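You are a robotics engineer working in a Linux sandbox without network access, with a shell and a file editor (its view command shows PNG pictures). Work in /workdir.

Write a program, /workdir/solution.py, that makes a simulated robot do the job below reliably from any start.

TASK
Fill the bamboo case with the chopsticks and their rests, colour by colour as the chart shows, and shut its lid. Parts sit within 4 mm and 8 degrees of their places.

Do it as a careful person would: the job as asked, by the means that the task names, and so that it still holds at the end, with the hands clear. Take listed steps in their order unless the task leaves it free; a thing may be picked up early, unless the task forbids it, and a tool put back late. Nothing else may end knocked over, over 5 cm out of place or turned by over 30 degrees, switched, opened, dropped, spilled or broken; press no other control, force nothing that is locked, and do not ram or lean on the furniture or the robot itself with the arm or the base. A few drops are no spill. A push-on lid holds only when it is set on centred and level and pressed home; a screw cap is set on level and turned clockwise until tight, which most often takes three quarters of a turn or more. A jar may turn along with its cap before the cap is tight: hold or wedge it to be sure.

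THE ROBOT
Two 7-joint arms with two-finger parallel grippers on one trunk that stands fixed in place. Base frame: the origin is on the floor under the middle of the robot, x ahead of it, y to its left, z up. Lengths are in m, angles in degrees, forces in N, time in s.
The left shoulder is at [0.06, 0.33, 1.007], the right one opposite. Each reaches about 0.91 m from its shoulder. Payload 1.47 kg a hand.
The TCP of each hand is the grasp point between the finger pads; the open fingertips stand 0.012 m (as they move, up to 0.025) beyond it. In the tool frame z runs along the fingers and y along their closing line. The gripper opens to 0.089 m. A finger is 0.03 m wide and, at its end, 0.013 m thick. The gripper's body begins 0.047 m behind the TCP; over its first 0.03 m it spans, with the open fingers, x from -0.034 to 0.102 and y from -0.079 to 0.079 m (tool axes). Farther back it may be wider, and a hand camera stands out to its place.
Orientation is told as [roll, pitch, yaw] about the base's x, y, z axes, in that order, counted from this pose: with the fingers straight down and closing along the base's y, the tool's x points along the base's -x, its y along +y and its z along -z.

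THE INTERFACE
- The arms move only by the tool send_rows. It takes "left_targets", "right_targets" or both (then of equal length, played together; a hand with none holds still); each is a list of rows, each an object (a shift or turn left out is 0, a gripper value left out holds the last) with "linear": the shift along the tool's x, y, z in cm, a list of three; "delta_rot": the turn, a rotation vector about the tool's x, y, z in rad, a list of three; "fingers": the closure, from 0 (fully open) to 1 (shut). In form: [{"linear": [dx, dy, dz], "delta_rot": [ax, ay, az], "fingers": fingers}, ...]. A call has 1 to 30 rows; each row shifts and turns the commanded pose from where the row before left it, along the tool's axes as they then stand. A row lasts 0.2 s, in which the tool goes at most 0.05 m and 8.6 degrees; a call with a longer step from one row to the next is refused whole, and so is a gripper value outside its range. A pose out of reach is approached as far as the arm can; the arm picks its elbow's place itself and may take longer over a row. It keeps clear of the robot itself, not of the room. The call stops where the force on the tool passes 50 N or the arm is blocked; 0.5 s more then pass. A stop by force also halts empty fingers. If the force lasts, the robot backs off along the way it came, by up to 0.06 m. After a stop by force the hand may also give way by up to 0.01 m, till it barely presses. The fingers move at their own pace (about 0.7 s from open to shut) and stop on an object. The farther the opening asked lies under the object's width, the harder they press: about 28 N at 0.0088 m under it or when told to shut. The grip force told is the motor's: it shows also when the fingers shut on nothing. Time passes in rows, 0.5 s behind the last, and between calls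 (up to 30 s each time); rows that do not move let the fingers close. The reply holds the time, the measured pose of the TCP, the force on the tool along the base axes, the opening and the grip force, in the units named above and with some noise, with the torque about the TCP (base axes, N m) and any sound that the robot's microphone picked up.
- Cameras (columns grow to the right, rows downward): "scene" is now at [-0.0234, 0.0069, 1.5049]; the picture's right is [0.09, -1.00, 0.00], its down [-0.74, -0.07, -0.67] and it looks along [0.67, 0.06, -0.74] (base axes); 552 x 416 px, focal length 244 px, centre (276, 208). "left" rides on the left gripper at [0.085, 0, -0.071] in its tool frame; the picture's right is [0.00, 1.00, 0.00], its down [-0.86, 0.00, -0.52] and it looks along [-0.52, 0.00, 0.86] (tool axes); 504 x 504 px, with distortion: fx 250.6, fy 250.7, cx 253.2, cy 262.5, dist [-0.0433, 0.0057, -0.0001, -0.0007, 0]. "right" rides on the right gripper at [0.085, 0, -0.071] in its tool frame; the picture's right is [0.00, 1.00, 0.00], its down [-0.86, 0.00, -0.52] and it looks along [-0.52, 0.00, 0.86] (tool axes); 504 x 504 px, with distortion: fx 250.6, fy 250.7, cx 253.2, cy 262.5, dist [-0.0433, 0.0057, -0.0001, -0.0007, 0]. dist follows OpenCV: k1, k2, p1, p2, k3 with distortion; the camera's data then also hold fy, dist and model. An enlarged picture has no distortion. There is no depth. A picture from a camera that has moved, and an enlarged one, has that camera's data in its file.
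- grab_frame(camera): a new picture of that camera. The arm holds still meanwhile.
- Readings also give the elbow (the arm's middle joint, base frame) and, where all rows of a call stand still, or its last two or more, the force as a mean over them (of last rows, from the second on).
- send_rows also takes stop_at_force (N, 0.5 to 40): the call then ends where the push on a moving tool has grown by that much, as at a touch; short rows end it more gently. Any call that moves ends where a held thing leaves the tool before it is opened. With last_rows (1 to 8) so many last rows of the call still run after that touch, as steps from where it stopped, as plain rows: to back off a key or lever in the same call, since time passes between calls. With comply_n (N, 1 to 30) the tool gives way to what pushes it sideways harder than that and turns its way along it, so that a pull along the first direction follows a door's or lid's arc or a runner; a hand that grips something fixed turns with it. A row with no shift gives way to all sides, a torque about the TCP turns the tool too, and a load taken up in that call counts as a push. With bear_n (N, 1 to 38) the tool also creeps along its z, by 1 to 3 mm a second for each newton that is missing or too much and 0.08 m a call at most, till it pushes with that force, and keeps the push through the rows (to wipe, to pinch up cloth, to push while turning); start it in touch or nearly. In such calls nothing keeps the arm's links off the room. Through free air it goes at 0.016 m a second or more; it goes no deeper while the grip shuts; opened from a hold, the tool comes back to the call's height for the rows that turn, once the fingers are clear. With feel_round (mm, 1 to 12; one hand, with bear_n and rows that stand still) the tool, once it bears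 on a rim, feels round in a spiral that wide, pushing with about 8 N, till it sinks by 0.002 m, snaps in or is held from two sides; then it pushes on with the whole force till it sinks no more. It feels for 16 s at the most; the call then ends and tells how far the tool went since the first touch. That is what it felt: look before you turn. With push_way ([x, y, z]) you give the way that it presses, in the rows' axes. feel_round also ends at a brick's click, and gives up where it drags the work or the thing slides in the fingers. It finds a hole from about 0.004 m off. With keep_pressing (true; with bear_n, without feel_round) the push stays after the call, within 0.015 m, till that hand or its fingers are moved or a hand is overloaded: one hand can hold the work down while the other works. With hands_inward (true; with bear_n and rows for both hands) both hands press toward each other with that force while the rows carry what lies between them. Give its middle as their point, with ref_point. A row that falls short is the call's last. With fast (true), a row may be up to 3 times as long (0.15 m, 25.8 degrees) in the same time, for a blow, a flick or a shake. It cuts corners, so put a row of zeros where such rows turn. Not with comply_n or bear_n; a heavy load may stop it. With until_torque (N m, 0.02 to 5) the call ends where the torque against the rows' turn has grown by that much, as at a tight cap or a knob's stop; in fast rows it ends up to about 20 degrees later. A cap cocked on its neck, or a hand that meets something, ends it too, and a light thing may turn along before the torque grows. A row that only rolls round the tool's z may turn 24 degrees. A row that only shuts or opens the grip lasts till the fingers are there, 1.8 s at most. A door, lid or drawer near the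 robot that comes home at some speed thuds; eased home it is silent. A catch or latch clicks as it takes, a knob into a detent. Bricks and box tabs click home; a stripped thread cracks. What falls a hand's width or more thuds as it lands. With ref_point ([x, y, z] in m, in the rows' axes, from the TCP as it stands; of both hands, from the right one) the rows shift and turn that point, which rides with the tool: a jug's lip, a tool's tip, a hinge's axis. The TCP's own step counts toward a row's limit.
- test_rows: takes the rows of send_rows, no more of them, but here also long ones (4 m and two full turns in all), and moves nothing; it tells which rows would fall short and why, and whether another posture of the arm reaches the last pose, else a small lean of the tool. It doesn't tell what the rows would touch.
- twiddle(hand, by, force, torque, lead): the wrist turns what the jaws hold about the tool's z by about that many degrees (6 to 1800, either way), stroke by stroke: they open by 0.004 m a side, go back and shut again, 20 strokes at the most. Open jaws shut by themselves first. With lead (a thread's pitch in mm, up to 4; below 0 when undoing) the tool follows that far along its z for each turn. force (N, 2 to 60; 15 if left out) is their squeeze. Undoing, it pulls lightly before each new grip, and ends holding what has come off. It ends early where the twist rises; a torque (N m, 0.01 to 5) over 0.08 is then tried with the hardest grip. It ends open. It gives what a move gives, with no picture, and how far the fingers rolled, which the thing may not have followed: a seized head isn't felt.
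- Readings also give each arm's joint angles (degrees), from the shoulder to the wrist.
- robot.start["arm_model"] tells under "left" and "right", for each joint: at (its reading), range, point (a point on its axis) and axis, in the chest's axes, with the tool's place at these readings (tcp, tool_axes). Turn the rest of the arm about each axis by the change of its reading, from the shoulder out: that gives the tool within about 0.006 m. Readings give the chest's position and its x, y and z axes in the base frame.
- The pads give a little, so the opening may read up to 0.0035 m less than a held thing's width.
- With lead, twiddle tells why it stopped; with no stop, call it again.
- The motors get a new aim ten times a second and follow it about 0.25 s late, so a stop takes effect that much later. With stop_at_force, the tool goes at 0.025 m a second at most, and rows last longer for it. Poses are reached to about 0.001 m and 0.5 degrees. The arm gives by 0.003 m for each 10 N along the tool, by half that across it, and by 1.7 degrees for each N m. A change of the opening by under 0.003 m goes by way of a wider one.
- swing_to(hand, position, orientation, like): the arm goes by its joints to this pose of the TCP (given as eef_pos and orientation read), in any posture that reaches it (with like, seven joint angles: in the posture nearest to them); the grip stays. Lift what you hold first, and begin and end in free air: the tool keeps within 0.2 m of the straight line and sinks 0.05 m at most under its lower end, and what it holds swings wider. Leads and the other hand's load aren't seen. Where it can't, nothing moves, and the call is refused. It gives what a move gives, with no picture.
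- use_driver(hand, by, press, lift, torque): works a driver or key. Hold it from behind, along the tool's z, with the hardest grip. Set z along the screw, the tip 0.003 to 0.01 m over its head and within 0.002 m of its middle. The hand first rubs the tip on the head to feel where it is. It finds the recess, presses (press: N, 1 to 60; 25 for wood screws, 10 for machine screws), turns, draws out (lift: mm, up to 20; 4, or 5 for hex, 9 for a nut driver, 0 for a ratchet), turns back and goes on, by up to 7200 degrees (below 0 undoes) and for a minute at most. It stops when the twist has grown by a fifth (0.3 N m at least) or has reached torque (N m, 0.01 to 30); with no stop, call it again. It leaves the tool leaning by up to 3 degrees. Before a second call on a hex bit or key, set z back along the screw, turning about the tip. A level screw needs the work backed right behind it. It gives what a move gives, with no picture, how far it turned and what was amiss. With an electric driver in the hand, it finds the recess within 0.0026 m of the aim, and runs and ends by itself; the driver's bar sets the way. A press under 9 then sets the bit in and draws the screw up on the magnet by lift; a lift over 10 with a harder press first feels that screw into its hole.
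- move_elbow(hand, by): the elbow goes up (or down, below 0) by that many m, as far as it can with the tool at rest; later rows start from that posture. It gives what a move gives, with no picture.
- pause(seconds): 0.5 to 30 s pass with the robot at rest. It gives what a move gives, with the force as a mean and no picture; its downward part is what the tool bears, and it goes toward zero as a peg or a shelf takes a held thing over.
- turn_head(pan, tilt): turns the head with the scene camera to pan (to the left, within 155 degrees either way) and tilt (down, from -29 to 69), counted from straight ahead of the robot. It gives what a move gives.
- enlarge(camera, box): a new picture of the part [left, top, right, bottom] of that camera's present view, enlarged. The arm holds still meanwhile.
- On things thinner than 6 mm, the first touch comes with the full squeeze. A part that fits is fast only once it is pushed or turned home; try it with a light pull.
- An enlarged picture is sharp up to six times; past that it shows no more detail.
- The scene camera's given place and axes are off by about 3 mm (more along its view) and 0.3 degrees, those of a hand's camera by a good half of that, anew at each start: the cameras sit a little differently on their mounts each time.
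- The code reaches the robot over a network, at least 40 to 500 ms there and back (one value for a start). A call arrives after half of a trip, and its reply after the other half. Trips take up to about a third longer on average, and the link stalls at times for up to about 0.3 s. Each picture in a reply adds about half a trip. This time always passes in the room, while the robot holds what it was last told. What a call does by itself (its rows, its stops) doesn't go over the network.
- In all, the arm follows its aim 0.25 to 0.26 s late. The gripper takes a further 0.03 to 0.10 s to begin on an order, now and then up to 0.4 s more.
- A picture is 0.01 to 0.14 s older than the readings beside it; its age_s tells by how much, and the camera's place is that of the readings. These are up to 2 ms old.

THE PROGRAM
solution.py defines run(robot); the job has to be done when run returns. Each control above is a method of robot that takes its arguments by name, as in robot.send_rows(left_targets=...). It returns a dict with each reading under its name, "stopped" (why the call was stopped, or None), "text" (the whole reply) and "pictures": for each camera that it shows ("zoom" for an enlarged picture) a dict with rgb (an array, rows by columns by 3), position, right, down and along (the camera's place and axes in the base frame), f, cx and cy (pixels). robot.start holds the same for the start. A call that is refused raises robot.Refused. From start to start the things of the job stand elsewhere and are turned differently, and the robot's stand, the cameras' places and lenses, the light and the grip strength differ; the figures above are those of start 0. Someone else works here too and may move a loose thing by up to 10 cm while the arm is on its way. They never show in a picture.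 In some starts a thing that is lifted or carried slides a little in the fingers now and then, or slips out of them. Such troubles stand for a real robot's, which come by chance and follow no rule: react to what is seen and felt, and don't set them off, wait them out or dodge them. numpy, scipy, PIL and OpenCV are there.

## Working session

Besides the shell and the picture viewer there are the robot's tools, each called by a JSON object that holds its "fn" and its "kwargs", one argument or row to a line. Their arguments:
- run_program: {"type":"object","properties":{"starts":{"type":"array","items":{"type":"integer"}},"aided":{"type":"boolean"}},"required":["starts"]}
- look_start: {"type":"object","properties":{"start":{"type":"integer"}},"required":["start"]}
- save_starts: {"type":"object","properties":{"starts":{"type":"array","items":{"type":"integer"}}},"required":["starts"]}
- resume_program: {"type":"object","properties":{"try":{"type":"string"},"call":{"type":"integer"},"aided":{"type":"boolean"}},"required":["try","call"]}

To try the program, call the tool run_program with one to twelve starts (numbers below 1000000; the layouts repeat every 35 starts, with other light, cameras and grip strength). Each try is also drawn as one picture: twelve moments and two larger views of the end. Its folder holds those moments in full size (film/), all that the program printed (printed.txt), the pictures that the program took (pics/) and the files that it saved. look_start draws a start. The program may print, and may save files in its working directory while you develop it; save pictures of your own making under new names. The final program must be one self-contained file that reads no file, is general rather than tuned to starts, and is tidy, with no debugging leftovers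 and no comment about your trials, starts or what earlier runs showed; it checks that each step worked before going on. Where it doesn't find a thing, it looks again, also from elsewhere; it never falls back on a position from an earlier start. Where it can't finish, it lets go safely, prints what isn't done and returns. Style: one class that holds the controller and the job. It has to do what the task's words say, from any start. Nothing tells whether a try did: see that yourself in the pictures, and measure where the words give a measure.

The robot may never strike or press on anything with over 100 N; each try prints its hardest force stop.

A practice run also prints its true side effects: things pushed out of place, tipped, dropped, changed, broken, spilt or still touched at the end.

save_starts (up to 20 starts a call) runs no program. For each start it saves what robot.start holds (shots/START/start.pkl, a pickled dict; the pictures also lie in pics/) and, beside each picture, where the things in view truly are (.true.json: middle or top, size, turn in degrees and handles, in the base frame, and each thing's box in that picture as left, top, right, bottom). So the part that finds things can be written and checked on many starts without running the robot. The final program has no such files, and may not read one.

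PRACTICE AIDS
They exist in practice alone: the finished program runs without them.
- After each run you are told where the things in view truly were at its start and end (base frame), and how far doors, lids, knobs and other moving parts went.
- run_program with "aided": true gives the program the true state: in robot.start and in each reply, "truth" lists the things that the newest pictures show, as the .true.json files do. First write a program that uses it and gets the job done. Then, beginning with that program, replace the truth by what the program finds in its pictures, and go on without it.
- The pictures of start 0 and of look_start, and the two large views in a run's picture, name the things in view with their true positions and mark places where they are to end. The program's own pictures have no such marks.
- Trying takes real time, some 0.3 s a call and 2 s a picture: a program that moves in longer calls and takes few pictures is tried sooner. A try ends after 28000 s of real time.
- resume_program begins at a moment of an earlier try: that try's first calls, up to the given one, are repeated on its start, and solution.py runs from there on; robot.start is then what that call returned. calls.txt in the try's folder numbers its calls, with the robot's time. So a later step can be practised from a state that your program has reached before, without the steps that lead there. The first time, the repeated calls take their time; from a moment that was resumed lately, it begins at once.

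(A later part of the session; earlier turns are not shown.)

```bash
cd /workdir; ls; wc -l src/*.py; cat mk.sh; cat src/a_head.py src/b_motion.py
```

```text
dev_a.py
dev_b.py
dev_c.py
dev_d.py
dev_e.py
dev_f.py
dev_head.py
ed.py
ends.py
ev.py
fit28.pkl
lib0.py
m.png
m2.png
meas.py
meas2.py
meas3.py
meas4.py
mk.sh
mm.py
mont.py
o1.txt
o2.txt
off_lid.py
offline.py
pics
rect.py
replay.py
runs
shots
sm.py
solution.py
src
src_017
src_019
src_022
src_pre_e3
st.py
start0
t1.py
t10.py
t11.py
t12.py
t13.py
t14.py
t15.py
t16.py
t17.py
t18.py
t2.py
t3.py
t4.py
t5.py
t6.py
t7.py
t8.py
t9.py
t_blk.py
t_cal.py
t_case.py
t_chart.py
t_col.py
t_div.py
t_ex.py
t_gap.py
t_hov.py
t_lid.py
t_p.py
t_part.py
t_plan.py
t_res.py
t_spot.py
t_sv.py
t_y.py
tab.py
tr.py
   127 src/a_head.py
   383 src/b_motion.py
   179 src/c_plan.py
   199 src/d_act.py
    98 src/e_lid.py
   241 src/f_see.py
   211 src/g_find.py
   299 src/h_job.py
  1737 total
cd /workdir; cat src/*.py ${1:-dev_d.py} > solution.py; python -c "import solution" ; rm -f log.txt dump.pkl
"""Packs a bamboo gift case with chopsticks and rests as its chart shows, and shuts the lid."""
from collections import Counter
from contextlib import suppress
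from functools import partial, reduce
from itertools import groupby, islice, product
from types import SimpleNamespace as Record

import cv2
import numpy as np
from scipy.sparse.csgraph import dijkstra
from scipy.spatial.distance import cdist
from scipy.spatial.transform import Rotation

MM = 0.001
UP = np.array([0.0, 0.0, 1.0])
FINGERS_DOWN = np.diag([-1.0, 1.0, -1.0])
HANDS = {"left": 1, "right": -1}
COLOURS = ("red", "yellow", "green", "blue", "black")

# The arm and its gripper.
UPPER_ARM, FOREARM, FOREARM_KINK = 0.2977, 0.3512, np.radians(12.7)
WRIST_BACK, WRIST_OFFSET = 0.2468, 0.076
FULL_OPENING, WIDE = 0.0888, 0.08
HAND_CAMERA = np.array([0.085, 0.0, -0.071])
PARKED_JOINTS, READY_JOINTS = [-40, -25, 0, 127, 0, 77, -40], [-17, 18, 0, 80, 0, 82, -17]
MOUNT_LEEWAY = (0.003,) * 3 + (0.005,) * 3
HAND_BOXES = MM * np.array([        # x, y, z ranges in tool axes: housing, plug, camera, flange
    [-34, 34, -54, 54, -155, -46], [-56, -30, -20, 20, -120, -78],
    [30, 110, -17, 17, -125, -62], [-42, 42, -50, 50, -230, -150]])

# The case, in its own axes: u from the pockets to the coloured ends, v toward the hinge, z up.
HALF_U, HALF_V, WALL, RIM, FLOOR = 0.153, 0.107, 0.006, 0.0268, 0.0055
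DIVIDER_U, DIVIDER_TOP, RAILS_U, TEETH_TOP = -0.0844, 0.0248, (-0.042, 0.108), 0.024
POCKET_U, POCKET_HALF, POCKET_TOP = -0.1168, (0.0233, 0.00925), 0.0095
ROW_PITCH, PAIR_HALF, STICK_U, STICK_Z = 0.038, 0.008, 0.0328, 0.018
HINGE_V, HINGE_Z, LID_LENGTH, LID_THICK, LID_FRAME = 0.1076, 0.0276, 0.213, 0.006, 0.02
LID_OPEN, LID_SHUT = 120.0, 2.0
CASE_BOX = np.array([[-HALF_U, -HALF_V, -1.0], [HALF_U, HALF_V, 1.0]])
CASE_BOXES = np.array(
    [[u - 0.003, u + 0.003, -HALF_V, HALF_V, 0, top] for u, top in (
        (0.003 - HALF_U, RIM), (HALF_U - 0.003, RIM), (DIVIDER_U, DIVIDER_TOP), (RAILS_U[0], TEETH_TOP), (RAILS_U[1], TEETH_TOP))]
    + [[-HALF_U, HALF_U, v - 0.003, v + 0.003, 0, RIM] for v in (0.003 - HALF_V, HALF_V - 0.003)]
    + [[u - 0.0035, u + 0.0035, -HALF_V, HALF_V, 0, POCKET_TOP] for u in (POCKET_U - 0.0268, POCKET_U + 0.0268)]
    + [[-HALF_U, DIVIDER_U, v - 0.00975, v + 0.00975, 0, POCKET_TOP] for v in ROW_PITCH * np.arange(-2.5, 3)])
LID_BOX = np.array([[-HALF_U, HALF_U, -LID_LENGTH, 0, 0, LID_THICK]])
LID_BARS = np.array([[u, u + LID_FRAME, -LID_LENGTH, 0, 0, LID_THICK] for u in (-HALF_U, HALF_U - LID_FRAME)]
                    + [[-HALF_U, HALF_U, y - LID_FRAME, y, 0, LID_THICK] for y in (0, LID_FRAME - LID_LENGTH)])

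# The parts. A chopstick's x runs toward its coloured end, a rest's z toward its saddle.
STICK_HALF, BAND_START, BUTT_RADIUS, POINT_RADIUS = 0.1125, 0.0525, 0.0036, 0.0017
REST_HALF, SADDLE = np.array([0.022, 0.008, 0.0085]), 0.004
RACK_RAIL, CHART_MIDDLE = 0.074, 0.115

# The ways of working.
LID_REACH, WEDGE, NOTCH, SLIDE, STICK_DIP, PATIENCE = 0.009, 52.0, 0.007, 0.038, 0.0278, 3000
POCKET_TRIES = MM * np.array([(0, 0, 0), (1.7, 0, 0), (-1.7, 0, 0), (0, 1.3, 0), (0, -1.3, 0), (3.4, 0, 0), (-3.4, 0, 0)])

# Patterns as seen from above: a colour, a stroke (x, y to x, y in mm) that has it, and strokes beside it that don't.
CASE_PATTERN = [("wood", (-140, -104, 140, -104), (-140, -140, 140, -140), (-10, -70, 80, -70)),
                ("wood", (-10, 104, 80, 104), (-10, 65, 80, 65)), ("wood", (150, -95, 150, 95), (190, -95, 190, 95)),
                ("wood", (108, -80, 108, 80), (70, -80, 70, 80)), ("wood", (-42, -80, -42, 80), (0, -80, 0, 80)),
                ("wood", (-84, -80, -84, 80), (0, -80, 0, 80)), ("wood", (-150, -95, -150, 95), (-190, -95, -190, 95))]
STICK_PATTERN = [(None, (58, 0, 106, 0), (58, 8, 106, 8), (58, -8, 106, -8)), (None, (96, 0, 108, 0), (120, 0, 130, 0)),
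                 (None, (56, 0, 68, 0), (32, 0, 44, 0)), ("wood", (-100, 0, 45, 0), (-100, 8, 45, 8), (-100, -8, 45, -8))]
REST_PATTERN = [(None, (-17, side * 4, 17, side * 4), (-17, side * 18, 17, side * 18)) for side in (-1, 1)]
REST_PATTERN += [(None, (end * 15, -4, end * 15, 4), (end * 33, -4, end * 33, 4)) for end in (-1, 1)]
DOUBTFUL = 0.7
COARSE, FINE = (0.02, 0.012, 0.008), (0.005, 0.003, 0.002, 0.001, 0.001)


def unit(v):
    v = np.asarray(v, float)
    return v / (np.linalg.norm(v, axis=-1, keepdims=True) + 1e-12)


def turn(axis, degrees):
    """The rotation about an axis, given as a vector or as one of "x", "y", "z"."""
    axis = np.eye(3)["xyz".index(axis)] if isinstance(axis, str) else unit(axis)
    return cv2.Rodrigues(axis * np.radians(degrees))[0]


def rotvec(R):
    return Rotation.from_matrix(R).as_rotvec()


def angle_between(A, B):
    return np.degrees(np.arccos(np.clip((np.trace(A.T @ B) - 1) / 2, -1, 1)))


def level_axes(direction):
    """Axes with x along the direction and z as nearly upward as that allows."""
    x = unit(direction)
    y = unit(np.cross(UP, x))
    return np.stack([x, y, np.cross(x, y)], 1)


def line(a, b, step):
    a, b = np.asarray(a, float), np.asarray(b, float)
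    return np.linspace(a, b, int(np.linalg.norm(b - a) / step) + 2)


def stick_radius(x):
    return np.interp(x, [-STICK_HALF, BAND_START], [POINT_RADIUS, BUTT_RADIUS])


def fingertip(opening):
    """How far the fingertips stand beyond the TCP: they swing on 55 mm links."""
    return np.sqrt(0.055 ** 2 - (opening / 2 - 0.009) ** 2) - 0.0298


def box_distance(points, low, high):
    d = np.maximum(low - points, points - high)
    return np.linalg.norm(np.maximum(d, 0), axis=-1) + np.minimum(d.max(-1), 0)


def crosses(points, eye, boxes):
    """Whether a box stands between each point and the eye."""
    way = (eye - points)[:, None] + 1e-12
    a, b = (boxes[:, ::2] - points[:, None]) / way, (boxes[:, 1::2] - points[:, None]) / way
    enter, leave = np.minimum(a, b).max(2), np.maximum(a, b).min(2)
    return (leave > np.maximum(enter, 0) + 0.001).any(1)


def segment_distance(points, a, b):
    t = np.clip((points - a) @ (b - a) / ((b - a) @ (b - a) + 1e-12), 0, 1)
    return np.linalg.norm(points - a - t[..., None] * (b - a), axis=-1)


class CasePacker:
    """Controller and job. A pose is a pair (position, axes) in the base frame."""

    def __init__(self, robot):
        self.robot = robot
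        self.reading = robot.start
        chest = np.array(robot.start["chest position"])
        self.shoulder = {h: chest + robot.start["arm_model"][h]["point"][0] for h in HANDS}
        self.aim = {h: self.pose(h) for h in HANDS}
        self.held = dict.fromkeys(HANDS)
        self.mounts = {camera: np.zeros(6) for camera in ("scene", *HANDS)}
        self.table = None
        self.case = None
        self.lid_angle = LID_OPEN
        self.home = None
        self.far_edge = None
        self.fixtures = []
        self.vacated = []
        self.racked = []
        self.slots = []
        self.parts = [Record(number=number, kind=kind, colour=colour, pose=None, roll=0, shaken=False, in_hand=None, mirages=[], failures=Counter())
                      for number, (kind, colour) in enumerate(product(("chopstick", "chopstick", "rest"), COLOURS))]

    # ------------------------------------------------------------------ moving the arms

    def pose(self, hand):
        turned = Rotation.from_euler("xyz", self.reading[hand + "_orientation"], degrees=True)
        return np.array(self.reading[hand + "_eef_pos"]), turned.as_matrix() @ FINGERS_DOWN

    def opening(self, hand):
        return self.reading[hand + "_grip_width"]

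    @staticmethod
    def rows(start, path, step, degrees):
        """Rows that lead from the start through the poses of the path."""
        rows = []
        p, R = start
        for q, S in path:
            spin = rotvec(R.T @ S)
            count = int(max(np.linalg.norm(q - p) / step, np.degrees(np.linalg.norm(spin)) / degrees)) + 1
            for _ in range(count):
                rows.append({"linear": (100 * R.T @ (q - p) / count).tolist(), "delta_rot": (spin / count).tolist()})
                R = R @ cv2.Rodrigues(spin / count)[0]
            p, R = q, S
        return rows

    def move(self, hand, path, step=0.04, opening=None, touch=None):
        """Follows the path. Tells whether the hand came to its end."""
        rows = self.rows(self.aim[hand], path, step, 8.0) + [{"linear": [0.0, 0.0, 0.0]}]
        if opening is not None:
            rows[0]["fingers"] = float(np.clip(1 - opening / FULL_OPENING, 0, 1))
        options = {"stop_at_force": touch} if touch else {}
        for first in range(0, len(rows), 30):
            self.reading = self.robot.send_rows(**{hand + "_targets": rows[first:first + 30]}, **options)
            if self.reading["stopped"]:
                break
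        (p, R), (q, S) = self.pose(hand), path[-1]
        miss = np.linalg.norm(p - q)
        arrived = not self.reading["stopped"] and miss < 0.01 and angle_between(R, S) < 2.5
        if not arrived and not touch: log('    MOVE FAILED', hand, self.reading['stopped'], np.round(1000 * (p - q), 1), '%.1f' % angle_between(R, S), self.reading[hand + '_joint angles'], self.reading[hand + '_contact_force'])
        if sound(self.reading): log('    SOUND', sound(self.reading))
        trust = 0.5 if arrived and miss < 0.0015 else 1.0
        self.aim[hand] = q + trust * (p - q), S @ cv2.Rodrigues(trust * rotvec(S.T @ R))[0]
        return arrived

    def creep(self, hand, goal, way, touch, stages=(0.028, 0.012)):
        """Nears the goal along a line, in stages, till it touches. Gives the way still to go."""
        p, R = goal
        if all(self.move(hand, [(p + distance * way, R)], step=0.012) for distance in stages):
            self.move(hand, [goal], step=0.003, touch=touch)
        log('    creep', np.round(1000 * (self.pose(hand)[0] - p), 1), self.reading[hand + '_contact_force'], bool(self.reading['stopped']))
        return (self.pose(hand)[0] - p) @ way

    def glide(self, hand, shift, step=0.01, touch=None):
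        p, R = self.aim[hand]
        return self.move(hand, [(p + shift, R)], step=step, touch=touch)

    def set_fingers(self, hand, opening):
        closure = float(np.clip(1 - opening / FULL_OPENING, 0, 1))
        self.reading = self.robot.send_rows(**{hand + "_targets": [{"fingers": closure}]})
        return self.opening(hand)

    # ------------------------------------------------------------------ what the arms can do

    def posture(self, hand, pose, reserve=1):
        """Wrist and elbow of the arm with its elbow up, and the strain (0 is easy) of that posture.
        None where the joints can't do it, or have less left than the reserve that plans keep."""
        p, R = pose
        shoulder, z = self.shoulder[hand], R[:, 2]
        crown = p - WRIST_BACK * z
        forearm = crown - shoulder
        for i in range(3):
            inward = -unit(forearm - (forearm @ z) * z)
            wrist = crown + WRIST_OFFSET * inward
            span = np.linalg.norm(wrist - shoulder)
            if i == 0:
                stretch = span
                if stretch > 0.643 - 0.005 * reserve or stretch < 0.2:
                    return None
            along = (wrist - shoulder) / span
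            above = unit(UP - along[2] * along)
            x = min((span ** 2 + UPPER_ARM ** 2 - FOREARM ** 2) / (2 * span), UPPER_ARM)
            rise = np.sqrt(UPPER_ARM ** 2 - x ** 2)
            slope = np.arctan2(rise, span - x) + FOREARM_KINK
            forearm = np.cos(slope) * along - np.sin(slope) * above
        bend = np.degrees(np.arccos(np.clip(forearm @ z, -1, 1)))
        twist = np.degrees(np.arccos(np.clip(inward @ R[:, 0], -1, 1)))
        if bend < 15 + 3 * reserve or twist < 19 + 3 * reserve or inward @ (crown - shoulder) > 0:
            return None
        strain = max(0, stretch - 0.61) / 0.03 + max(0, 50 - twist) / 25 + max(0, 30 - bend) / 12
        return Record(crown=crown, wrist=wrist, elbow=shoulder + x * along + rise * above, strain=strain)

    def heading(self, hand, pose):
        """The tool's lean (a rotation vector) and its yaw, unwrapped so that the last joint can follow."""
        p, R = pose
        axis = np.cross(-UP, R[:, 2])
        lean = unit(axis) * np.arctan2(np.linalg.norm(axis), -R[2, 2])
        x = cv2.Rodrigues(-lean)[0] @ R[:, 0]
        reach = p - WRIST_BACK * R[:, 2] - self.shoulder[hand]
        bearing = np.degrees(np.arctan2(reach[1], reach[0]))
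        return lean, bearing + (np.degrees(np.arctan2(-x[1], -x[0])) - bearing) % 360

    def blend(self, hand, a, b):
        """Poses from a to b, turning the way that keeps the last joint off its ends."""
        (lean_a, yaw_a), (lean_b, yaw_b) = self.heading(hand, a), self.heading(hand, b)
        turning = abs(yaw_b - yaw_a) + np.degrees(np.linalg.norm(lean_b - lean_a))
        count = int(max(np.linalg.norm(b[0] - a[0]) / 0.03, turning / 7.5)) + 1
        return [(a[0] + t * (b[0] - a[0]),
                 cv2.Rodrigues(lean_a + t * (lean_b - lean_a))[0] @ turn("z", yaw_a + t * (yaw_b - yaw_a)) @ FINGERS_DOWN)
                for t in np.arange(1, count + 1) / count]

    # ------------------------------------------------------------------ what stands in the way

    def from_case(self, points):
        p, R = self.case
        return p + np.asarray(points, float) @ R.T

    def to_case(self, points):
        p, R = self.case
        return (np.asarray(points, float) - p) @ R

    def in_case(self, point):
        return box_distance(self.to_case(point), *CASE_BOX) < 0

    @staticmethod
    def lid_point(u, radius, depth, degrees):
        """A point of the lid in the case's axes; depth counts from its inner face outward."""
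        c, s = np.cos(np.radians(degrees)), np.sin(np.radians(degrees))
        return np.stack(np.broadcast_arrays(u, HINGE_V - radius * c + depth * s, HINGE_Z + radius * s + depth * c), -1)

    @staticmethod
    def balls(points, radius):
        points = np.asarray(points).reshape(-1, 3)
        return np.column_stack([points, np.broadcast_to(radius, len(points))])

    def part_balls(self, part, pose=None):
        p, R = pose or part.pose
        if part.kind == "chopstick":
            x = np.linspace(-STICK_HALF + 0.002, STICK_HALF - 0.002, 56)
            return self.balls(p + x[:, None] * R[:, 0], stick_radius(x))
        grid = np.array(list(product(np.linspace(-1, 1, 9), (-1, 0, 1), (-1, 0, 1))))
        return self.balls(p + (grid * (REST_HALF - 0.002)) @ R.T, 0.002)

    def lid_balls(self, degrees, step=0.008):
        r = LID_THICK / 2
        u, radius = np.meshgrid(line([r - HALF_U], [HALF_U - r], step), line([r], [LID_LENGTH - r], step))
        return self.balls(self.from_case(self.lid_point(u, radius, r, degrees)), r)

    def obstacles(self, without=None, lid=True):
        """Everything known on the table, as balls (x, y, z, radius)."""
        r = 0.001
        bars = [(side * (HALF_U - WALL / 2), RIM) for side in (-1, 1)]
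        bars += [(DIVIDER_U, DIVIDER_TOP)] + [(u, TEETH_TOP) for u in RAILS_U]
        edges = [line((u + e, -HALF_V, top - r), (u + e, HALF_V, top - r), 0.004) for u, top in bars for e in (-0.002, 0.002)]
        edges += [line((-HALF_U, side * v, RIM - r), (HALF_U, side * v, RIM - r), 0.004)
                  for side in (-1, 1) for v in (HALF_V - r, HALF_V - WALL + r)]
        balls = [self.balls(self.from_case(np.vstack(edges)), r)] + self.fixtures
        balls += [self.part_balls(part) for part in self.parts if part is not without and part.pose]
        return np.vstack(balls + ([self.lid_balls(self.lid_angle)] if lid else []))

    def ground(self, points):
        """The height of the table, or of the case's floor, under the points."""
        u, v, _ = self.to_case(points).T
        inside = (abs(u) < HALF_U) & (abs(v) < HALF_V)
        return self.table + np.where(inside, np.where(u < DIVIDER_U, POCKET_TOP, FLOOR), 0.0)

    @staticmethod
    def finger_distance(local, opening, solid):
        """Distances of points, given in tool axes, from the two fingers and, if solid, the gap between them."""
        tip = fingertip(opening)
        folded = np.column_stack([abs(local[:, :2]), local[:, 2]])
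        thickness = 0.010 + np.clip(0.25 * (tip - local[:, 2]), 0, 0.0033)
        high = np.column_stack(np.broadcast_arrays(0.0155, opening / 2 + thickness, tip))
        return box_distance(folded, np.array([-1, -1 if solid else opening / 2, -0.05]), high)

    def headroom(self, pose, opening):
        """How high the fingertips stand over the ground."""
        p, R = pose
        corners = p + np.array([(x, y * (opening / 2 + 0.010), fingertip(opening)) for x in (-0.0145, 0.0145) for y in (-1, 1)]) @ R.T
        return (corners[:, 2] - self.ground(corners)).min()

    def clearance(self, hand, pose, opening, balls, moving=False):
        """The least room round the fingers and, less a margin, the arm. On the move, the hand's load counts too."""
        p, R = pose
        arm = self.posture(hand, pose, reserve=0)
        if arm is None:
            return -1.0
        tip = fingertip(opening)
        room = self.headroom(pose, opening) + 0.001
        boxes = np.vstack([HAND_BOXES, [-0.014, 0.014, -opening / 2 - 0.039, opening / 2 + 0.039, -0.05, tip - 0.038]])
        low, high = boxes[:, ::2], boxes[:, 1::2]
        room = min(room, p[2] + np.minimum(low * R[2], high * R[2]).sum(1).min() - self.table - 0.012)
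        local = (balls[:, :3] - p) @ R
        near = (local[:, 0] ** 2 + local[:, 1] ** 2 < 0.17 ** 2) & (local[:, 2] < 0.1)
        if near.any():
            points, radii = local[near], balls[near, 3]
            room = min(room, (self.finger_distance(points, opening, moving) - radii).min())
            back = points[:, 2] < 0.02
            if back.any():
                room = min(room, (box_distance(points[back, None], low, high).min(1) - radii[back]).min() - 0.005)
            if moving and self.held[hand]:
                a, b, radius = self.load(self.held[hand])
                room = min(room, (segment_distance(points, a, b) - radii).min() - radius)
        tall = balls[balls[:, 2] > min(arm.crown[2], arm.wrist[2]) - 0.13]
        if len(tall):
            links = ((arm.crown, arm.crown - 0.02 * R[:, 2], 0.062), (arm.crown, arm.wrist, 0.062), (arm.wrist, arm.elbow, 0.07))
            room = min([room] + [(segment_distance(tall[:, :3], a, b) - tall[:, 3]).min() - r - 0.008 for a, b, r in links])
        return min(room, min(arm.crown[2], arm.wrist[2]) - self.table - 0.1)

    def vias(self, hand, poses, wide):
        """Poses round the given ones by which a way might lead: higher, nearer the shoulder and, if wide, aside."""
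        u, v, _ = self.case[1].T
        for p, R in poses:
            home = unit((self.shoulder[hand] - p) * [1, 1, 0])
            shifts = [pull * home for pull in (0.0, 0.07, 0.16)]
            shifts += [0.26 * home] + [size * way for size in (0.04, 0.12) for way in (u, -u, v, -v)] if wide else []
            turns = [R, poses[0][1], poses[-1][1], turn("z", self.heading(hand, (p, R))[1]) @ FINGERS_DOWN]
            for shift, way, rise, S in product(shifts, (UP, -R[:, 2]), (0.0, 0.05, 0.11, 0.19), turns):
                yield p + rise * way + shift, S

    def route(self, hand, start, goal, opening, wide=False):
        """A short and free path between two poses, or None. A load is kept well over the table."""
        def room(pose):
            return self.clearance(hand, pose, opening, balls, moving=True)

        def need(pose):
            eased = [least + 0.1 * np.linalg.norm(pose[0] - p) + 0.00005 * angle_between(pose[1], R) for (p, R), least in ends]
            return min(0.005 if wide else 0.012, *eased)

        def free(a, b):
            path = self.blend(hand, a, b)
            return all(room(pose) >= need(pose) for pose in path[2::4] + path[::4] + path[1::2])

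        balls = self.obstacles(without=self.held[hand])
        if room(goal) < -0.001:
            return None
        ends = [(pose, max(-0.004, room(pose) - 0.002)) for pose in (start, goal)]
        direct = self.blend(hand, start, goal)
        if free(start, goal):
            return direct
        nodes, corner = [start, goal], np.minimum(start[0], goal[0])
        for via in self.vias(hand, (start, direct[len(direct) // 2], goal), wide):
            fresh = all(np.linalg.norm(via[0] - q) > 0.025 or angle_between(via[1], S) > 10 for q, S in nodes)
            if fresh and via[0][2] >= corner[2] - 0.01 and room(via) >= need(via) + 0.003:
                nodes.append(via)
        places = np.array([np.r_[p, 0.1 * lean, 0.001 * yaw] for p, R in nodes for lean, yaw in [self.heading(hand, (p, R))]])
        overhang = (corner[0] - places[:, 0]).clip(0) * bool(self.held[hand])
        lengths = cdist(places, places)
        lengths += 20 * wide * lengths ** 2 + 0.02 + overhang + overhang[:, None]
        checked = set()
        lengths[0, 1] = lengths[1, 0] = np.inf
        for _ in range(1500):
            before = dijkstra(lengths, indices=1, return_predecessors=True)[1]
            if before[0] < 0:
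                break
            chain = [0]
            while chain[-1] != 1:
                chain.append(before[chain[-1]])
            for i, k in zip(chain, chain[1:]):
                if (i, k) not in checked and not free(nodes[i], nodes[k]):
                    lengths[i, k] = lengths[k, i] = np.inf
                    break
                checked.add((i, k))
            else:
                return [pose for i, k in zip(chain, chain[1:]) for pose in self.blend(hand, nodes[i], nodes[k])]
        return None if wide else self.route(hand, start, goal, opening, wide=True)

    def in_reach(self, hand, path):
        """Whether the robot expects the arm to follow the path, from the posture that it is in."""
        rows = self.rows(self.aim[hand], path[::-(len(path) // 29 + 1)][::-1], 2.0, 181.0)
        with suppress(self.robot.Refused):
            text = self.robot.test_rows(**{hand + "_targets": rows})["text"]
            if "fall short" in text: log('    OUT OF REACH', len(rows), text, self.reading[hand + '_joint angles'], '%.3f' % self.droop(hand))
            return "fall short" not in text
        return False

    def travel(self, hand, goal, opening=None):
        """Takes the hand round the obstacles to the goal, where its fingers have this opening. Tells whether it came there."""
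        if not np.allclose(goal[0], self.parking(hand)[0]):
            if not all(self.park(other) for other in HANDS if other != hand):
                return False
            if self.is_parked(hand):
                self.swing(hand, self.shoulder[hand] + [0.5, 0.15 * HANDS[hand], 0.07], READY_JOINTS)
        if opening and opening < self.opening(hand) - 0.001:
            self.set_fingers(hand, opening)
        path = self.route(hand, self.aim[hand], goal, self.opening(hand))
        if path is None: log('    NO ROUTE', hand, self.aim[hand][0], goal[0])
        if path is None or not (self.in_reach(hand, path) or self.lift_elbow(hand) and self.in_reach(hand, path)):
            return False
        if not self.move(hand, path):
            if self.reading["stopped"] and "left the tool" not in self.reading["stopped"]:
                raise InterruptedError("the %s hand bumped into something" % hand)
            return False
        if opening and opening > self.opening(hand) + 0.001:
            self.set_fingers(hand, opening)
        return True

    def parking(self, hand):
        return self.shoulder[hand] + [0.27, 0.23 * HANDS[hand], 0.04], turn("z", 180.0) @ FINGERS_DOWN

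    def is_parked(self, hand):
        return np.linalg.norm(self.aim[hand][0] - self.parking(hand)[0]) < 0.02

    def swing(self, hand, position, joints):
        """A move by the joints, high over the table, that leaves the arm in a known posture."""
        with suppress(self.robot.Refused):
            self.reading = self.robot.swing_to(hand=hand, position=position.tolist(), orientation=[0.0, 0.0, 180.0], like=joints)
            self.aim[hand] = self.pose(hand)
            log('    swung', self.reading[hand + '_joint angles'], '%.3f' % self.droop(hand), self.reading['stopped'])

    def droop(self, hand):
        """How much lower the elbow hangs than the plans take it to."""
        arm = self.posture(hand, self.aim[hand], reserve=0)
        return arm.elbow[2] - self.reading[hand + "_elbow"][2] if arm else 0.0

    def lift_elbow(self, hand):
        """Lifts the elbow if it hangs low. Tells whether it did."""
        droop = float(self.droop(hand))
        if droop > 0.02:
            with suppress(self.robot.Refused):
                self.reading = self.robot.move_elbow(hand=hand, by=droop)
                log('    elbow', '%.3f -> %.3f' % (droop, self.droop(hand)))
                return True
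        return False

    def park(self, hand):
        """Takes the empty hand to the side and brings its arm back to the easy posture. Tells whether it is there."""
        p, _ = goal = self.parking(hand)
        for _ in range(4):
            if self.is_parked(hand) or self.travel(hand, goal):
                break
            self.move(hand, [self.backed(self.aim[hand], 0.03, 0.06)], touch=15)
        strayed = abs(np.subtract(self.reading[hand + "_joint angles"], PARKED_JOINTS)).max() > 45
        if (strayed or not self.is_parked(hand)) and self.aim[hand][0][2] > p[2] - 0.02:
            self.swing(hand, p, PARKED_JOINTS)
        return self.is_parked(hand)

    def unfold(self, hand):
        """The first move: to the side, while the last joint turns toward the middle of its range."""
        (p, R), (q, S) = self.aim[hand], self.parking(hand)
        yaw = self.heading(hand, (p, R))[1]
        joint = HANDS[hand] * self.reading[hand + "_joint angles"][6]
        start = yaw + 360 * round((joint + 180 - yaw) / 360)
        path = [(p + min(1.0, 1.5 * t) * (q - p), turn("z", t * (180 - start)) @ R) for t in np.linspace(0.04, 1, 25)]
        self.move(hand, path + [(q, S)])
        self.lift_elbow(hand)
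        log('unfolded', hand, self.reading[hand + "_joint angles"], '%.3f' % self.droop(hand))

    def viewpoints(self, hand, target, distance, leans):
        """Free poses from which the hand's camera looks at the target."""
        balls, poses, (hinge, lid) = self.obstacles(), [], self.lid_pose(self.lid_angle)
        around = target + 0.06 * np.array(list(product((-1, 0, 1), (-1, 0, 1), (0.5,))))
        for (lean, bearing), yaw in product([(0, 0)] + list(product(leans, range(0, 360, 45))), range(0, 360, 30)):
            sight = turn("z", bearing) @ turn("y", lean) @ turn("z", yaw - bearing) @ FINGERS_DOWN
            R = sight @ turn("y", 21)
            eye = target - distance * sight[:, 2]
            pose = eye - R @ HAND_CAMERA, R
            arm = self.posture(hand, pose)
            if arm and arm.strain < 0.7 and self.clearance(hand, pose, WIDE, balls, moving=True) > 0.03:
                hidden = crosses((around - hinge) @ lid, (eye - hinge) @ lid, LID_BOX).mean()
                poses.append(Record(pose=pose, eye=eye, yaw=self.heading(hand, pose)[1], lean=lean, hidden=hidden))
        return [spot for spot in poses if spot.hidden < min(other.hidden for other in poses) + 0.25]
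```

```bash
cd /workdir; cat src/c_plan.py src/d_act.py
```

```text
    # ------------------------------------------------------------------ choosing grips

    @staticmethod
    def load(part):
        """The held part as a thick segment in tool axes."""
        p, R = part.in_hand
        half, radius = (STICK_HALF, BUTT_RADIUS) if part.kind == "chopstick" else (0.016, 0.012)
        return p - half * R[:, 0], p + half * R[:, 0], radius

    def grips(self, part):
        """Ways to hold the part, cheapest first: the tool's pose in the part's axes, and the width there."""
        sides, pitches = (0, 180), (0, -10, 10, -20, 20, -30, 30)
        if part.kind == "chopstick":
            grips = [self.stick_grip(part, *way) for way in product(sides, pitches, (-0.045, -0.025, 0.0, 0.025, 0.045))]
        else:
            grips = [self.side_grip(*way) for way in product(sides, pitches, (0.0, -0.015, 0.015))]
            grips += [self.end_grip(*way) for way in product((90, -90), (0, -15, 15, -30, 30, -45, 45), (0.0, -0.005, 0.005, -0.01, 0.01))]
        return sorted(grips, key=lambda grip: grip.cost)

    @staticmethod
    def grip(name, R, tips, width, cost):
        return Record(name=name, pose=(tips - fingertip(width) * R[:, 2], R), width=width, cost=cost)

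    def stick_grip(self, part, side, pitch, spot):
        """The pads hold a tapered stick with their corners toward the butt: these have to reach under its axis."""
        R = turn("y", pitch) @ turn("z", side) @ FINGERS_DOWN
        slant, rise = abs(R[0, 2]), max(R[0, 2], 0.0)
        centre = part.pose[0] + spot * part.pose[1][:, 0]
        depth = np.clip(centre[2] - self.ground([centre])[0] - 0.0008, 0.0015, min(0.004 + 0.003 * slant + 0.02 * rise, 0.009))
        cost = (pitch / 18) ** 2 + ((spot - 0.01) / 0.045) ** 2 + 4 * (rise > 0.1 and depth - 0.0285 * rise < 0.002)
        return self.grip((side, spot), R, np.array([spot, 0, 0.014 * slant - depth]), 2 * float(stick_radius(spot)), cost)

    def side_grip(self, side, pitch, spot):
        R = turn("y", pitch) @ turn("z", side) @ FINGERS_DOWN
        tips = np.array([spot - 0.012 * R[0, 2], 0, 0.014 * abs(R[0, 2]) - 0.0015])
        return self.grip((side, spot), R, tips, 2 * REST_HALF[1], (pitch / 18) ** 2 + 400 * abs(spot))

    def end_grip(self, side, lean, spot=0.0):
        """A grip on a rest's two ends. The fingers don't fit into a pocket that way."""
        R = turn("x", lean) @ turn("z", side) @ FINGERS_DOWN
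        tips = np.array([0, spot, 0.0145 * abs(R[1, 2]) - 0.006])
        return self.grip("ends", R, tips, 2 * REST_HALF[0], 4 + (lean / 30) ** 2 + 400 * abs(spot))

    @staticmethod
    def hand_pose(part_pose, grip, roll=0.0):
        (p, R), (q, S) = part_pose, grip.pose
        R = R @ turn("x", roll)
        return p + R @ q, R @ S

    @staticmethod
    def backed(pose, distance, rise=0.0):
        return pose[0] - distance * pose[1][:, 2] + rise * UP, pose[1]

    def best_pick(self, hand, part, grip, balls):
        """The easiest way to take the part with this grip: a round stick may be taken at any roll."""
        best = None
        for roll in (0, -10, 10, -20, 20, -27, 27, -34, 34, -41, 41) if part.kind == "chopstick" else (0,):
            cost = (roll / 20) ** 2
            pose = self.hand_pose(part.pose, grip, roll)
            lifted = self.backed(pose, 0.0, 0.012)
            stations = [pose, lifted, self.backed(lifted, 0.04), self.backed(pose, 0.06)]
            arms = [self.posture(hand, station) for station in stations]
            if None in arms or (best and cost + arms[0].strain >= best.cost):
                continue
            for gap, price in ((0.010, 0.0), (0.006, 0.7), (0.0035, 2.5)):
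                opening = grip.width + gap
                room = self.clearance(hand, pose, opening, balls)
                if room > 0.0008:
                    room = min([room] + [self.clearance(hand, station, opening, balls) for station in stations[1:]])
                total = cost + price + arms[0].strain + max(0, 0.003 - room) / 0.001
                if room > 0.0008 and (best is None or total < best.cost):
                    best = Record(roll=roll, opening=opening, cost=total)
                if room > 0.003:
                    break
        return best

    def best_drop(self, hand, part, grip, seat, balls):
        """The gentlest way to let the part go at its seat: its roll there, and its height over the seat."""
        stick = part.kind == "chopstick"
        rolls = (0, -7, 7, -14, 14, -21, 21, -28, 28) if stick else (0, -4, 4, -8, 8, -11, 11)
        heights = (0.001, 0.0025, 0.004, 0.0055, 0.007) if stick else (0.0,)
        opening = grip.width + 0.0035
        best = None
        for flip, roll in product((0,) if stick else (0, 180), rolls):
            cost = (roll / (25 if stick else 4)) ** 2
            base = seat[0] + (0 if stick else REST_HALF[1] * abs(np.sin(np.radians(roll)))) * UP
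            pose = self.hand_pose((base, seat[1] @ turn("z", flip)), grip, roll)
            arms = [self.posture(hand, station) for station in (pose, self.backed(pose, 0, 0.03), self.backed(pose, 0.05))]
            if None in arms:
                continue
            for height in heights:
                total = cost + arms[0].strain + height / 0.002
                if best and total >= best.cost:
                    break
                room = self.clearance(hand, self.backed(pose, 0, height), opening, balls)
                total += max(0, 0.002 - room) / 0.0005
                if room > 0.0002 and (best is None or total < best.cost):
                    best = Record(pose=(base + height * UP, seat[1] @ turn("z", flip)), roll=roll, cost=total)
        return best

    def plan_transfer(self, part, seat, picks, enough=0.0):
        """The best plan, or the first that is good enough, to take the part to the seat with one hand.
        picks keeps what is known of the ways to take the part where it lies."""
        balls = self.obstacles(without=part)
        there = self.part_balls(part, seat)
        for other in self.parts:
            if other is not part and other.pose and cdist(there[:, :3], self.part_balls(other)[:, :3]).min() < 0.005:
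                return None
        best = None
        for index, (grip, hand) in enumerate(product(self.grips(part), HANDS)):
            if best and best.cost < max(grip.cost + 0.5, enough):
                break
            if index not in picks:
                picks[index] = self.best_pick(hand, part, grip, balls)
            drop = picks[index] and self.best_drop(hand, part, grip, seat, balls)
            if drop:
                cost = grip.cost + picks[index].cost + drop.cost + 1.5 * part.failures[hand, grip.name]
                if best is None or cost < best.cost:
                    best = Record(part=part, hand=hand, grip=grip, pick=picks[index], seat=seat, drop=drop, cost=cost)
        return best

    def plan_righting(self, part):
        """A plan that takes a toppled rest by its ends and gives it most of a quarter turn toward upright."""
        p, R = part.pose
        balls = self.obstacles(without=part)
        senses = {90: (-1,), 180: (-1, 1), 270: (1,)}[part.roll]
        for (swing, lean), sense, side, hand in product(((80, 40), (80, 25), (80, 55), (65, 20), (65, 45), (65, 5), (65, 60)),
                                                        senses, (90, -90), HANDS):
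            grip, drop = self.end_grip(side, -sense * lean), Record(pose=(p + 0.004 * UP, R @ turn("x", sense * swing)), roll=0)
            pick = Record(roll=0, opening=grip.width + 0.008)
            poses = [self.backed(self.hand_pose(pose, grip), distance) for pose in (part.pose, drop.pose) for distance in (0, 0.06)]
            if all(self.posture(hand, pose) and self.clearance(hand, pose, pick.opening, balls) > 0.001 for pose in poses):
                return Record(part=part, hand=hand, grip=grip, pick=pick, seat=None, drop=drop, cost=9)
        return None

    def stopovers(self, part):
        """Free places where a part may be set down on its way."""
        empty = [slot for slot in self.slots[::-1] if not slot.part]
        places = [self.seat(slot) for slot in empty if slot.kind == part.kind and not part.roll]
        if part.kind == "rest":
            floor = [self.from_case([u, slot.v, FLOOR + REST_HALF[2]]) for slot in empty if slot.kind == "rest" for u in (0.0, 0.06)]
            places = [(p, turn("z", yaw)) for p in self.vacated + floor for yaw in (0, 90, 45, 135)] + places
        return places + [pose for pose in self.racked if part.kind == "chopstick"]

    def plan_next(self, part, seat):
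        """The next step that brings the part nearer to its seat: straight there, upright, or to a stopover."""
        def onward(picks, enough):
            return self.plan_righting(part) if part.roll else self.plan_transfer(part, seat, picks, enough)

        picks, here = {}, part.pose
        plan = onward(picks, 0.0)
        for stop in [] if plan else self.stopovers(part):
            first = self.plan_transfer(part, stop, picks, np.inf)
            part.pose = stop
            possible = first and onward({}, np.inf)
            part.pose = here
            if possible:
                return self.plan_transfer(part, stop, picks)
        return plan

    def plan_room(self, part, slot):
        """A small slide of the case over free table after which the part can be brought to its slot, or None."""
        p, R = here = self.case
        seated = [slot.part for slot in self.slots]
        things = np.vstack(self.fixtures + [self.part_balls(other) for other in self.parts if other.pose and other not in seated])
        for way in (0, -1, 0), (1, -1, 0), (-1, -1, 0), (1, 0, 0), (-1, 0, 0):
            shift = self.home + SLIDE * R @ unit(way) - p
            self.place_case((p + shift, R))
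            ahead = (things[:, :3] - p) @ shift > 0
            gaps = box_distance(self.to_case(things[ahead, :3]), *CASE_BOX)
            possible = np.linalg.norm(shift) > 0.01 and gaps.min(initial=1) > 0.015 and self.plan_next(part, self.seat(slot))
            self.place_case(here)
            if possible:
                return shift
        return None

    def seat(self, slot):
        place = (STICK_U, slot.v, STICK_Z) if slot.kind == "chopstick" else (POCKET_U, slot.v, FLOOR + REST_HALF[2])
        return self.from_case(place), self.case[1]

    # ------------------------------------------------------------------ taking and putting down

    def examine(self, hand, part, poses, opening=None):
        """Looks at the part from the poses and notes how it lies. Tells whether it is where it was thought to be."""
        p, R = part.pose
        pictures = [self.snap(hand) for pose in poses if pose is not None and self.travel(hand, pose, opening)][::-1]
        if not pictures:
            return False
        if self.in_case(p) and not self.track_case(pictures[::-1]):
            self.regain_case()
            return False
        result = self.fit_part(part, pictures, part.pose, (0.007,) + FINE)
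        if result.share < 0.75:
            result = max(result, self.best_stance(part, pictures, part.pose), key=lambda result: result.share)
        newest = self.match(pictures[:1], partial(self.part_outline, part), result.pose)
        log('    examine', part.colour, part.kind, '%.2f %.2f' % (result.share, newest), part.roll, np.round(1000 * (result.pose[0] - p) @ R, 1), np.round(np.degrees(rotvec(R.T @ result.pose[1])), 1), self.err(part, result.pose))
        if result.share > 0.55 and newest > 0.3:
            part.pose = result.pose
        elif not any(self.spot_part(part, some, p, 0.15, 0.65) for some in (pictures, pictures[:1])):
            part.mirages.append((p, R))
            return False
        return np.linalg.norm(part.pose[0] - p) < 0.006 and abs(part.pose[1][:, 0] @ R[:, 0]) > 0.99

    def aside(self, hand, part, hover, opening):
        """A pose beside the hover from which the part is well seen at another angle."""
        (p, R), balls = hover, self.obstacles()
        back = -0.04 if part.kind == "chopstick" and part.pose[1][:, 0] @ R[:, 0] < 0 else 0.0
        for x, y, z in [(x, side * y, z) for y, z in ((0.06, -0.025), (0.04, -0.04), (0.06, 0.0)) for x in (back, 0.0)
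                        for side in sorted((-1, 1), key=lambda side: -side * R[2, 1])] + [(-0.05, 0, -0.03), (0.04, 0, -0.04), (0, 0, -0.06)]:
            pose = p + R @ [x, y, z], R
            if self.clearance(hand, pose, opening, balls) > 0.008:
                return pose
        return None

    def holds(self, hand):
        return self.opening(hand) > 0.002

    def take(self, plan):
        """Looks closely at the part, grips it and lifts it. Tells whether the hand holds it."""
        part, hand, grip, opening = plan.part, plan.hand, plan.grip, plan.pick.opening
        hover = self.backed(self.hand_pose(part.pose, grip, plan.pick.roll), 0.05)
        part.failures[hand, grip.name] += 1
        facing = part.pose[1][:, 0]
        if not self.examine(hand, part, [self.aside(hand, part, hover, opening), hover], opening):
            return False
        if part.pose[1][:, 0] @ facing < 0 or np.linalg.norm(self.aim[hand][0] - hover[0]) > 0.01:
            return False
        pose = self.hand_pose(part.pose, grip, plan.pick.roll)
        pose = self.backed(pose, 0.0, max(0.0, 0.0003 - self.headroom(pose, grip.width)))
        short = self.creep(hand, pose, -pose[1][:, 2], touch=5)
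        width = self.set_fingers(hand, 0.0) if short < 0.004 else 0.0
        log('    gripped %.4f of %.4f' % (width, grip.width), self.reading[hand + '_contact_force'])
        if abs(width - grip.width) < 0.0035 + 0.1 * grip.width and self.holds(hand):
            p, R = self.pose(hand)
            S = R.T @ part.pose[1] @ turn("x", plan.pick.roll)
            if grip.name != "ends":
                S = cv2.Rodrigues(np.cross(S[:, 0], unit(S[:, 0] * [1, 0, 1])))[0] @ S
            part.in_hand = R.T @ (part.pose[0] - p) * [1, 0, 1], S
            plan.origin, self.held[hand], part.shaken = self.aim[hand], part, True
            lifted = self.backed(self.aim[hand], 0.0, 0.012)
            self.move(hand, [lifted, self.backed(lifted, 0.02), self.backed(lifted, 0.04)], step=0.007)
            log('    lifted', self.opening(hand), self.reading[hand + '_contact_force'])
            if self.holds(hand):
                self.note_vacancy(part)
                return True
        self.let_go(hand, opening)
        return False

    def note_vacancy(self, part):
        if not self.in_case(part.pose[0]):
            if part.kind == "rest":
                self.vacated.append(part.pose[0])
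            elif self.is_racked(part):
                self.racked.append(part.pose)

    def is_racked(self, part):
        p, R = part.pose
        return part.kind == "chopstick" and abs(p[2] - self.table - STICK_Z) < 0.004 and abs(R[2, 0]) < 0.02

    def let_go(self, hand, opening):
        self.held[hand] = None
        self.set_fingers(hand, opening)
        self.move(hand, [self.backed(self.aim[hand], 0.05)], step=0.012)

    def carried(self, hand):
        """The pose of the part in this hand."""
        (p, R), (q, S) = self.pose(hand), self.held[hand].in_hand
        return p + R @ q, R @ S

    def lower_stick(self, hand, goal, height):
        """Dips the butt under the rim and draws it to the end wall, so that the point clears the divider."""
        (p, R), along = goal, self.case[1][:, 0]
        dipped = p + (self.table + STICK_DIP - height) * UP
        self.creep(hand, (dipped - 0.0015 * along, R), UP, touch=8, stages=(0.01,))
        self.move(hand, [(dipped + 0.0017 * along, R), (p + 0.0008 * along, R)], step=0.002, touch=8)
        log('    lowered', np.round(1000 * (self.pose(hand)[0] - p) @ self.case[1], 1), self.reading[hand + '_contact_force'], bool(self.reading['stopped']))

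    def lower_rest(self, hand, goal):
        """Feels round for the pocket. A rest that has slid in the fingers is in it where it goes clearly deepest."""
        def feel(offset):
            if shorts:
                self.glide(hand, 0.006 * UP)
            return self.creep(hand, (goal[0] + self.case[1] @ offset, goal[1]), UP, touch=3, stages=(0.012,))

        shorts = []
        for offset in POCKET_TRIES:
            shorts.append(feel(offset))
            if shorts[-1] < 0.002 or not self.holds(hand):
                return
            if np.ptp(shorts) > 0.003:
                break
        best = np.flatnonzero(np.array(shorts) < min(shorts) + 0.001)[0]
        if best < len(shorts) - 1:
            feel(POCKET_TRIES[best])

    def put(self, plan):
        """Carries the part to its seat and lets it go there. Tells whether it came so far."""
        part, hand, drop = plan.part, plan.hand, plan.drop
        in_case, origin = self.in_case(drop.pose[0]), part.pose
        anchor = self.to_case(drop.pose[0]), self.case[1].T @ drop.pose[1]

        def goal(rise=0.0):
            p, R = (self.from_case(anchor[0]), self.case[1] @ anchor[1]) if in_case else drop.pose
            R = R @ turn("x", drop.roll) @ part.in_hand[1].T
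            return p - R @ part.in_hand[0] + rise * UP, R

        case_stands = True
        for _ in range(4):
            if not self.travel(hand, goal(0.03)) or not self.holds(hand):
                break
            part.pose = self.carried(hand)
            if not in_case:
                self.creep(hand, goal(), UP, touch=3, stages=(0.012,))
                break
            case_stands = self.track_case([self.snap(hand)]) or self.track_case([self.snap(hand)], FINE, 0.003)
            if not case_stands:
                break
            if np.linalg.norm(goal(0.03)[0] - self.aim[hand][0]) < 0.008:
                self.move(hand, [goal(0.022)], step=0.01)
                if part.kind == "chopstick":
                    self.lower_stick(hand, goal(), drop.pose[0][2])
                else:
                    self.lower_rest(hand, goal())
                break
        arrived = np.linalg.norm(self.pose(hand)[0] - goal()[0]) < 0.015
        if arrived:
            p, R = self.carried(hand)
            part.pose = np.r_[p[:2], (plan.seat or origin)[0][2]], level_axes(R[:, 0])
            part.shaken = bool(part.roll) or not self.holds(hand)
            self.let_go(hand, plan.grip.width + 0.0035)
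        elif self.holds(hand):
            part.pose = origin
            self.put_back(plan)
        else:
            log('    SLIPPED')
            part.pose = self.held[hand] = None
            self.set_fingers(hand, plan.pick.opening)
        if not case_stands:
            self.regain_case()
        return arrived

    def put_back(self, plan):
        """Sets a part that can't be delivered down where it was taken."""
        hand, pose = plan.hand, plan.origin
        log('    PUT BACK')
        if self.travel(hand, self.backed(pose, 0.04, 0.012)):
            self.move(hand, [self.backed(pose, 0.0, 0.012), self.backed(pose, 0.0, 0.001)], step=0.01, touch=3)
            self.let_go(hand, plan.pick.opening)
        else:
            self.set_down(hand)

    def set_down(self, hand):
        """Lowers what the hand holds till it touches, and lets it go."""
        part = self.held[hand]
        if self.holds(hand):
            self.glide(hand, (self.table - self.carried(hand)[0][2]) * UP, touch=3)
        part.pose = None
        self.let_go(hand, self.opening(hand) + 0.006)

    def slide_case(self, shift):
        """Takes the case by its front wall and draws it over the table."""
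        balls = self.obstacles()
        balls = balls[~((abs(self.to_case(balls[:, :3])[:, 1] + HALF_V - WALL / 2) < 0.004) & (balls[:, 2] < self.table + RIM))]
        for u, pitch, side, hand in product((0.0, 0.03, 0.06), (0, -20, 20), (0, 180), HANDS):
            R = self.case[1] @ turn("y", pitch) @ turn("z", side) @ FINGERS_DOWN
            pose = self.from_case([u, WALL / 2 - HALF_V, RIM - 0.007]) - fingertip(WALL) * R[:, 2], R
            arms = [self.posture(hand, station) for station in (pose, (pose[0] + shift, R))]
            if None not in arms and max(arm.strain for arm in arms) < 0.5 and self.clearance(hand, pose, 0.014, balls) > 0.001:
                if not self.travel(hand, self.backed(pose, 0.05), opening=0.014):
                    continue
                if self.creep(hand, pose, -R[:, 2], touch=5) < 0.003 and self.set_fingers(hand, 0.0) > 0.002:
                    start = self.pose(hand)[0]
                    self.glide(hand, shift, step=0.004, touch=25)
                    log('    slid', np.round(1000 * (self.pose(hand)[0] - start), 1), self.reading[hand + '_contact_force'])
                    self.place_case((self.case[0] + (self.pose(hand)[0] - start) * [1, 1, 0], self.case[1]))
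                self.let_go(hand, 0.014)
                self.regain_case()
                return
```

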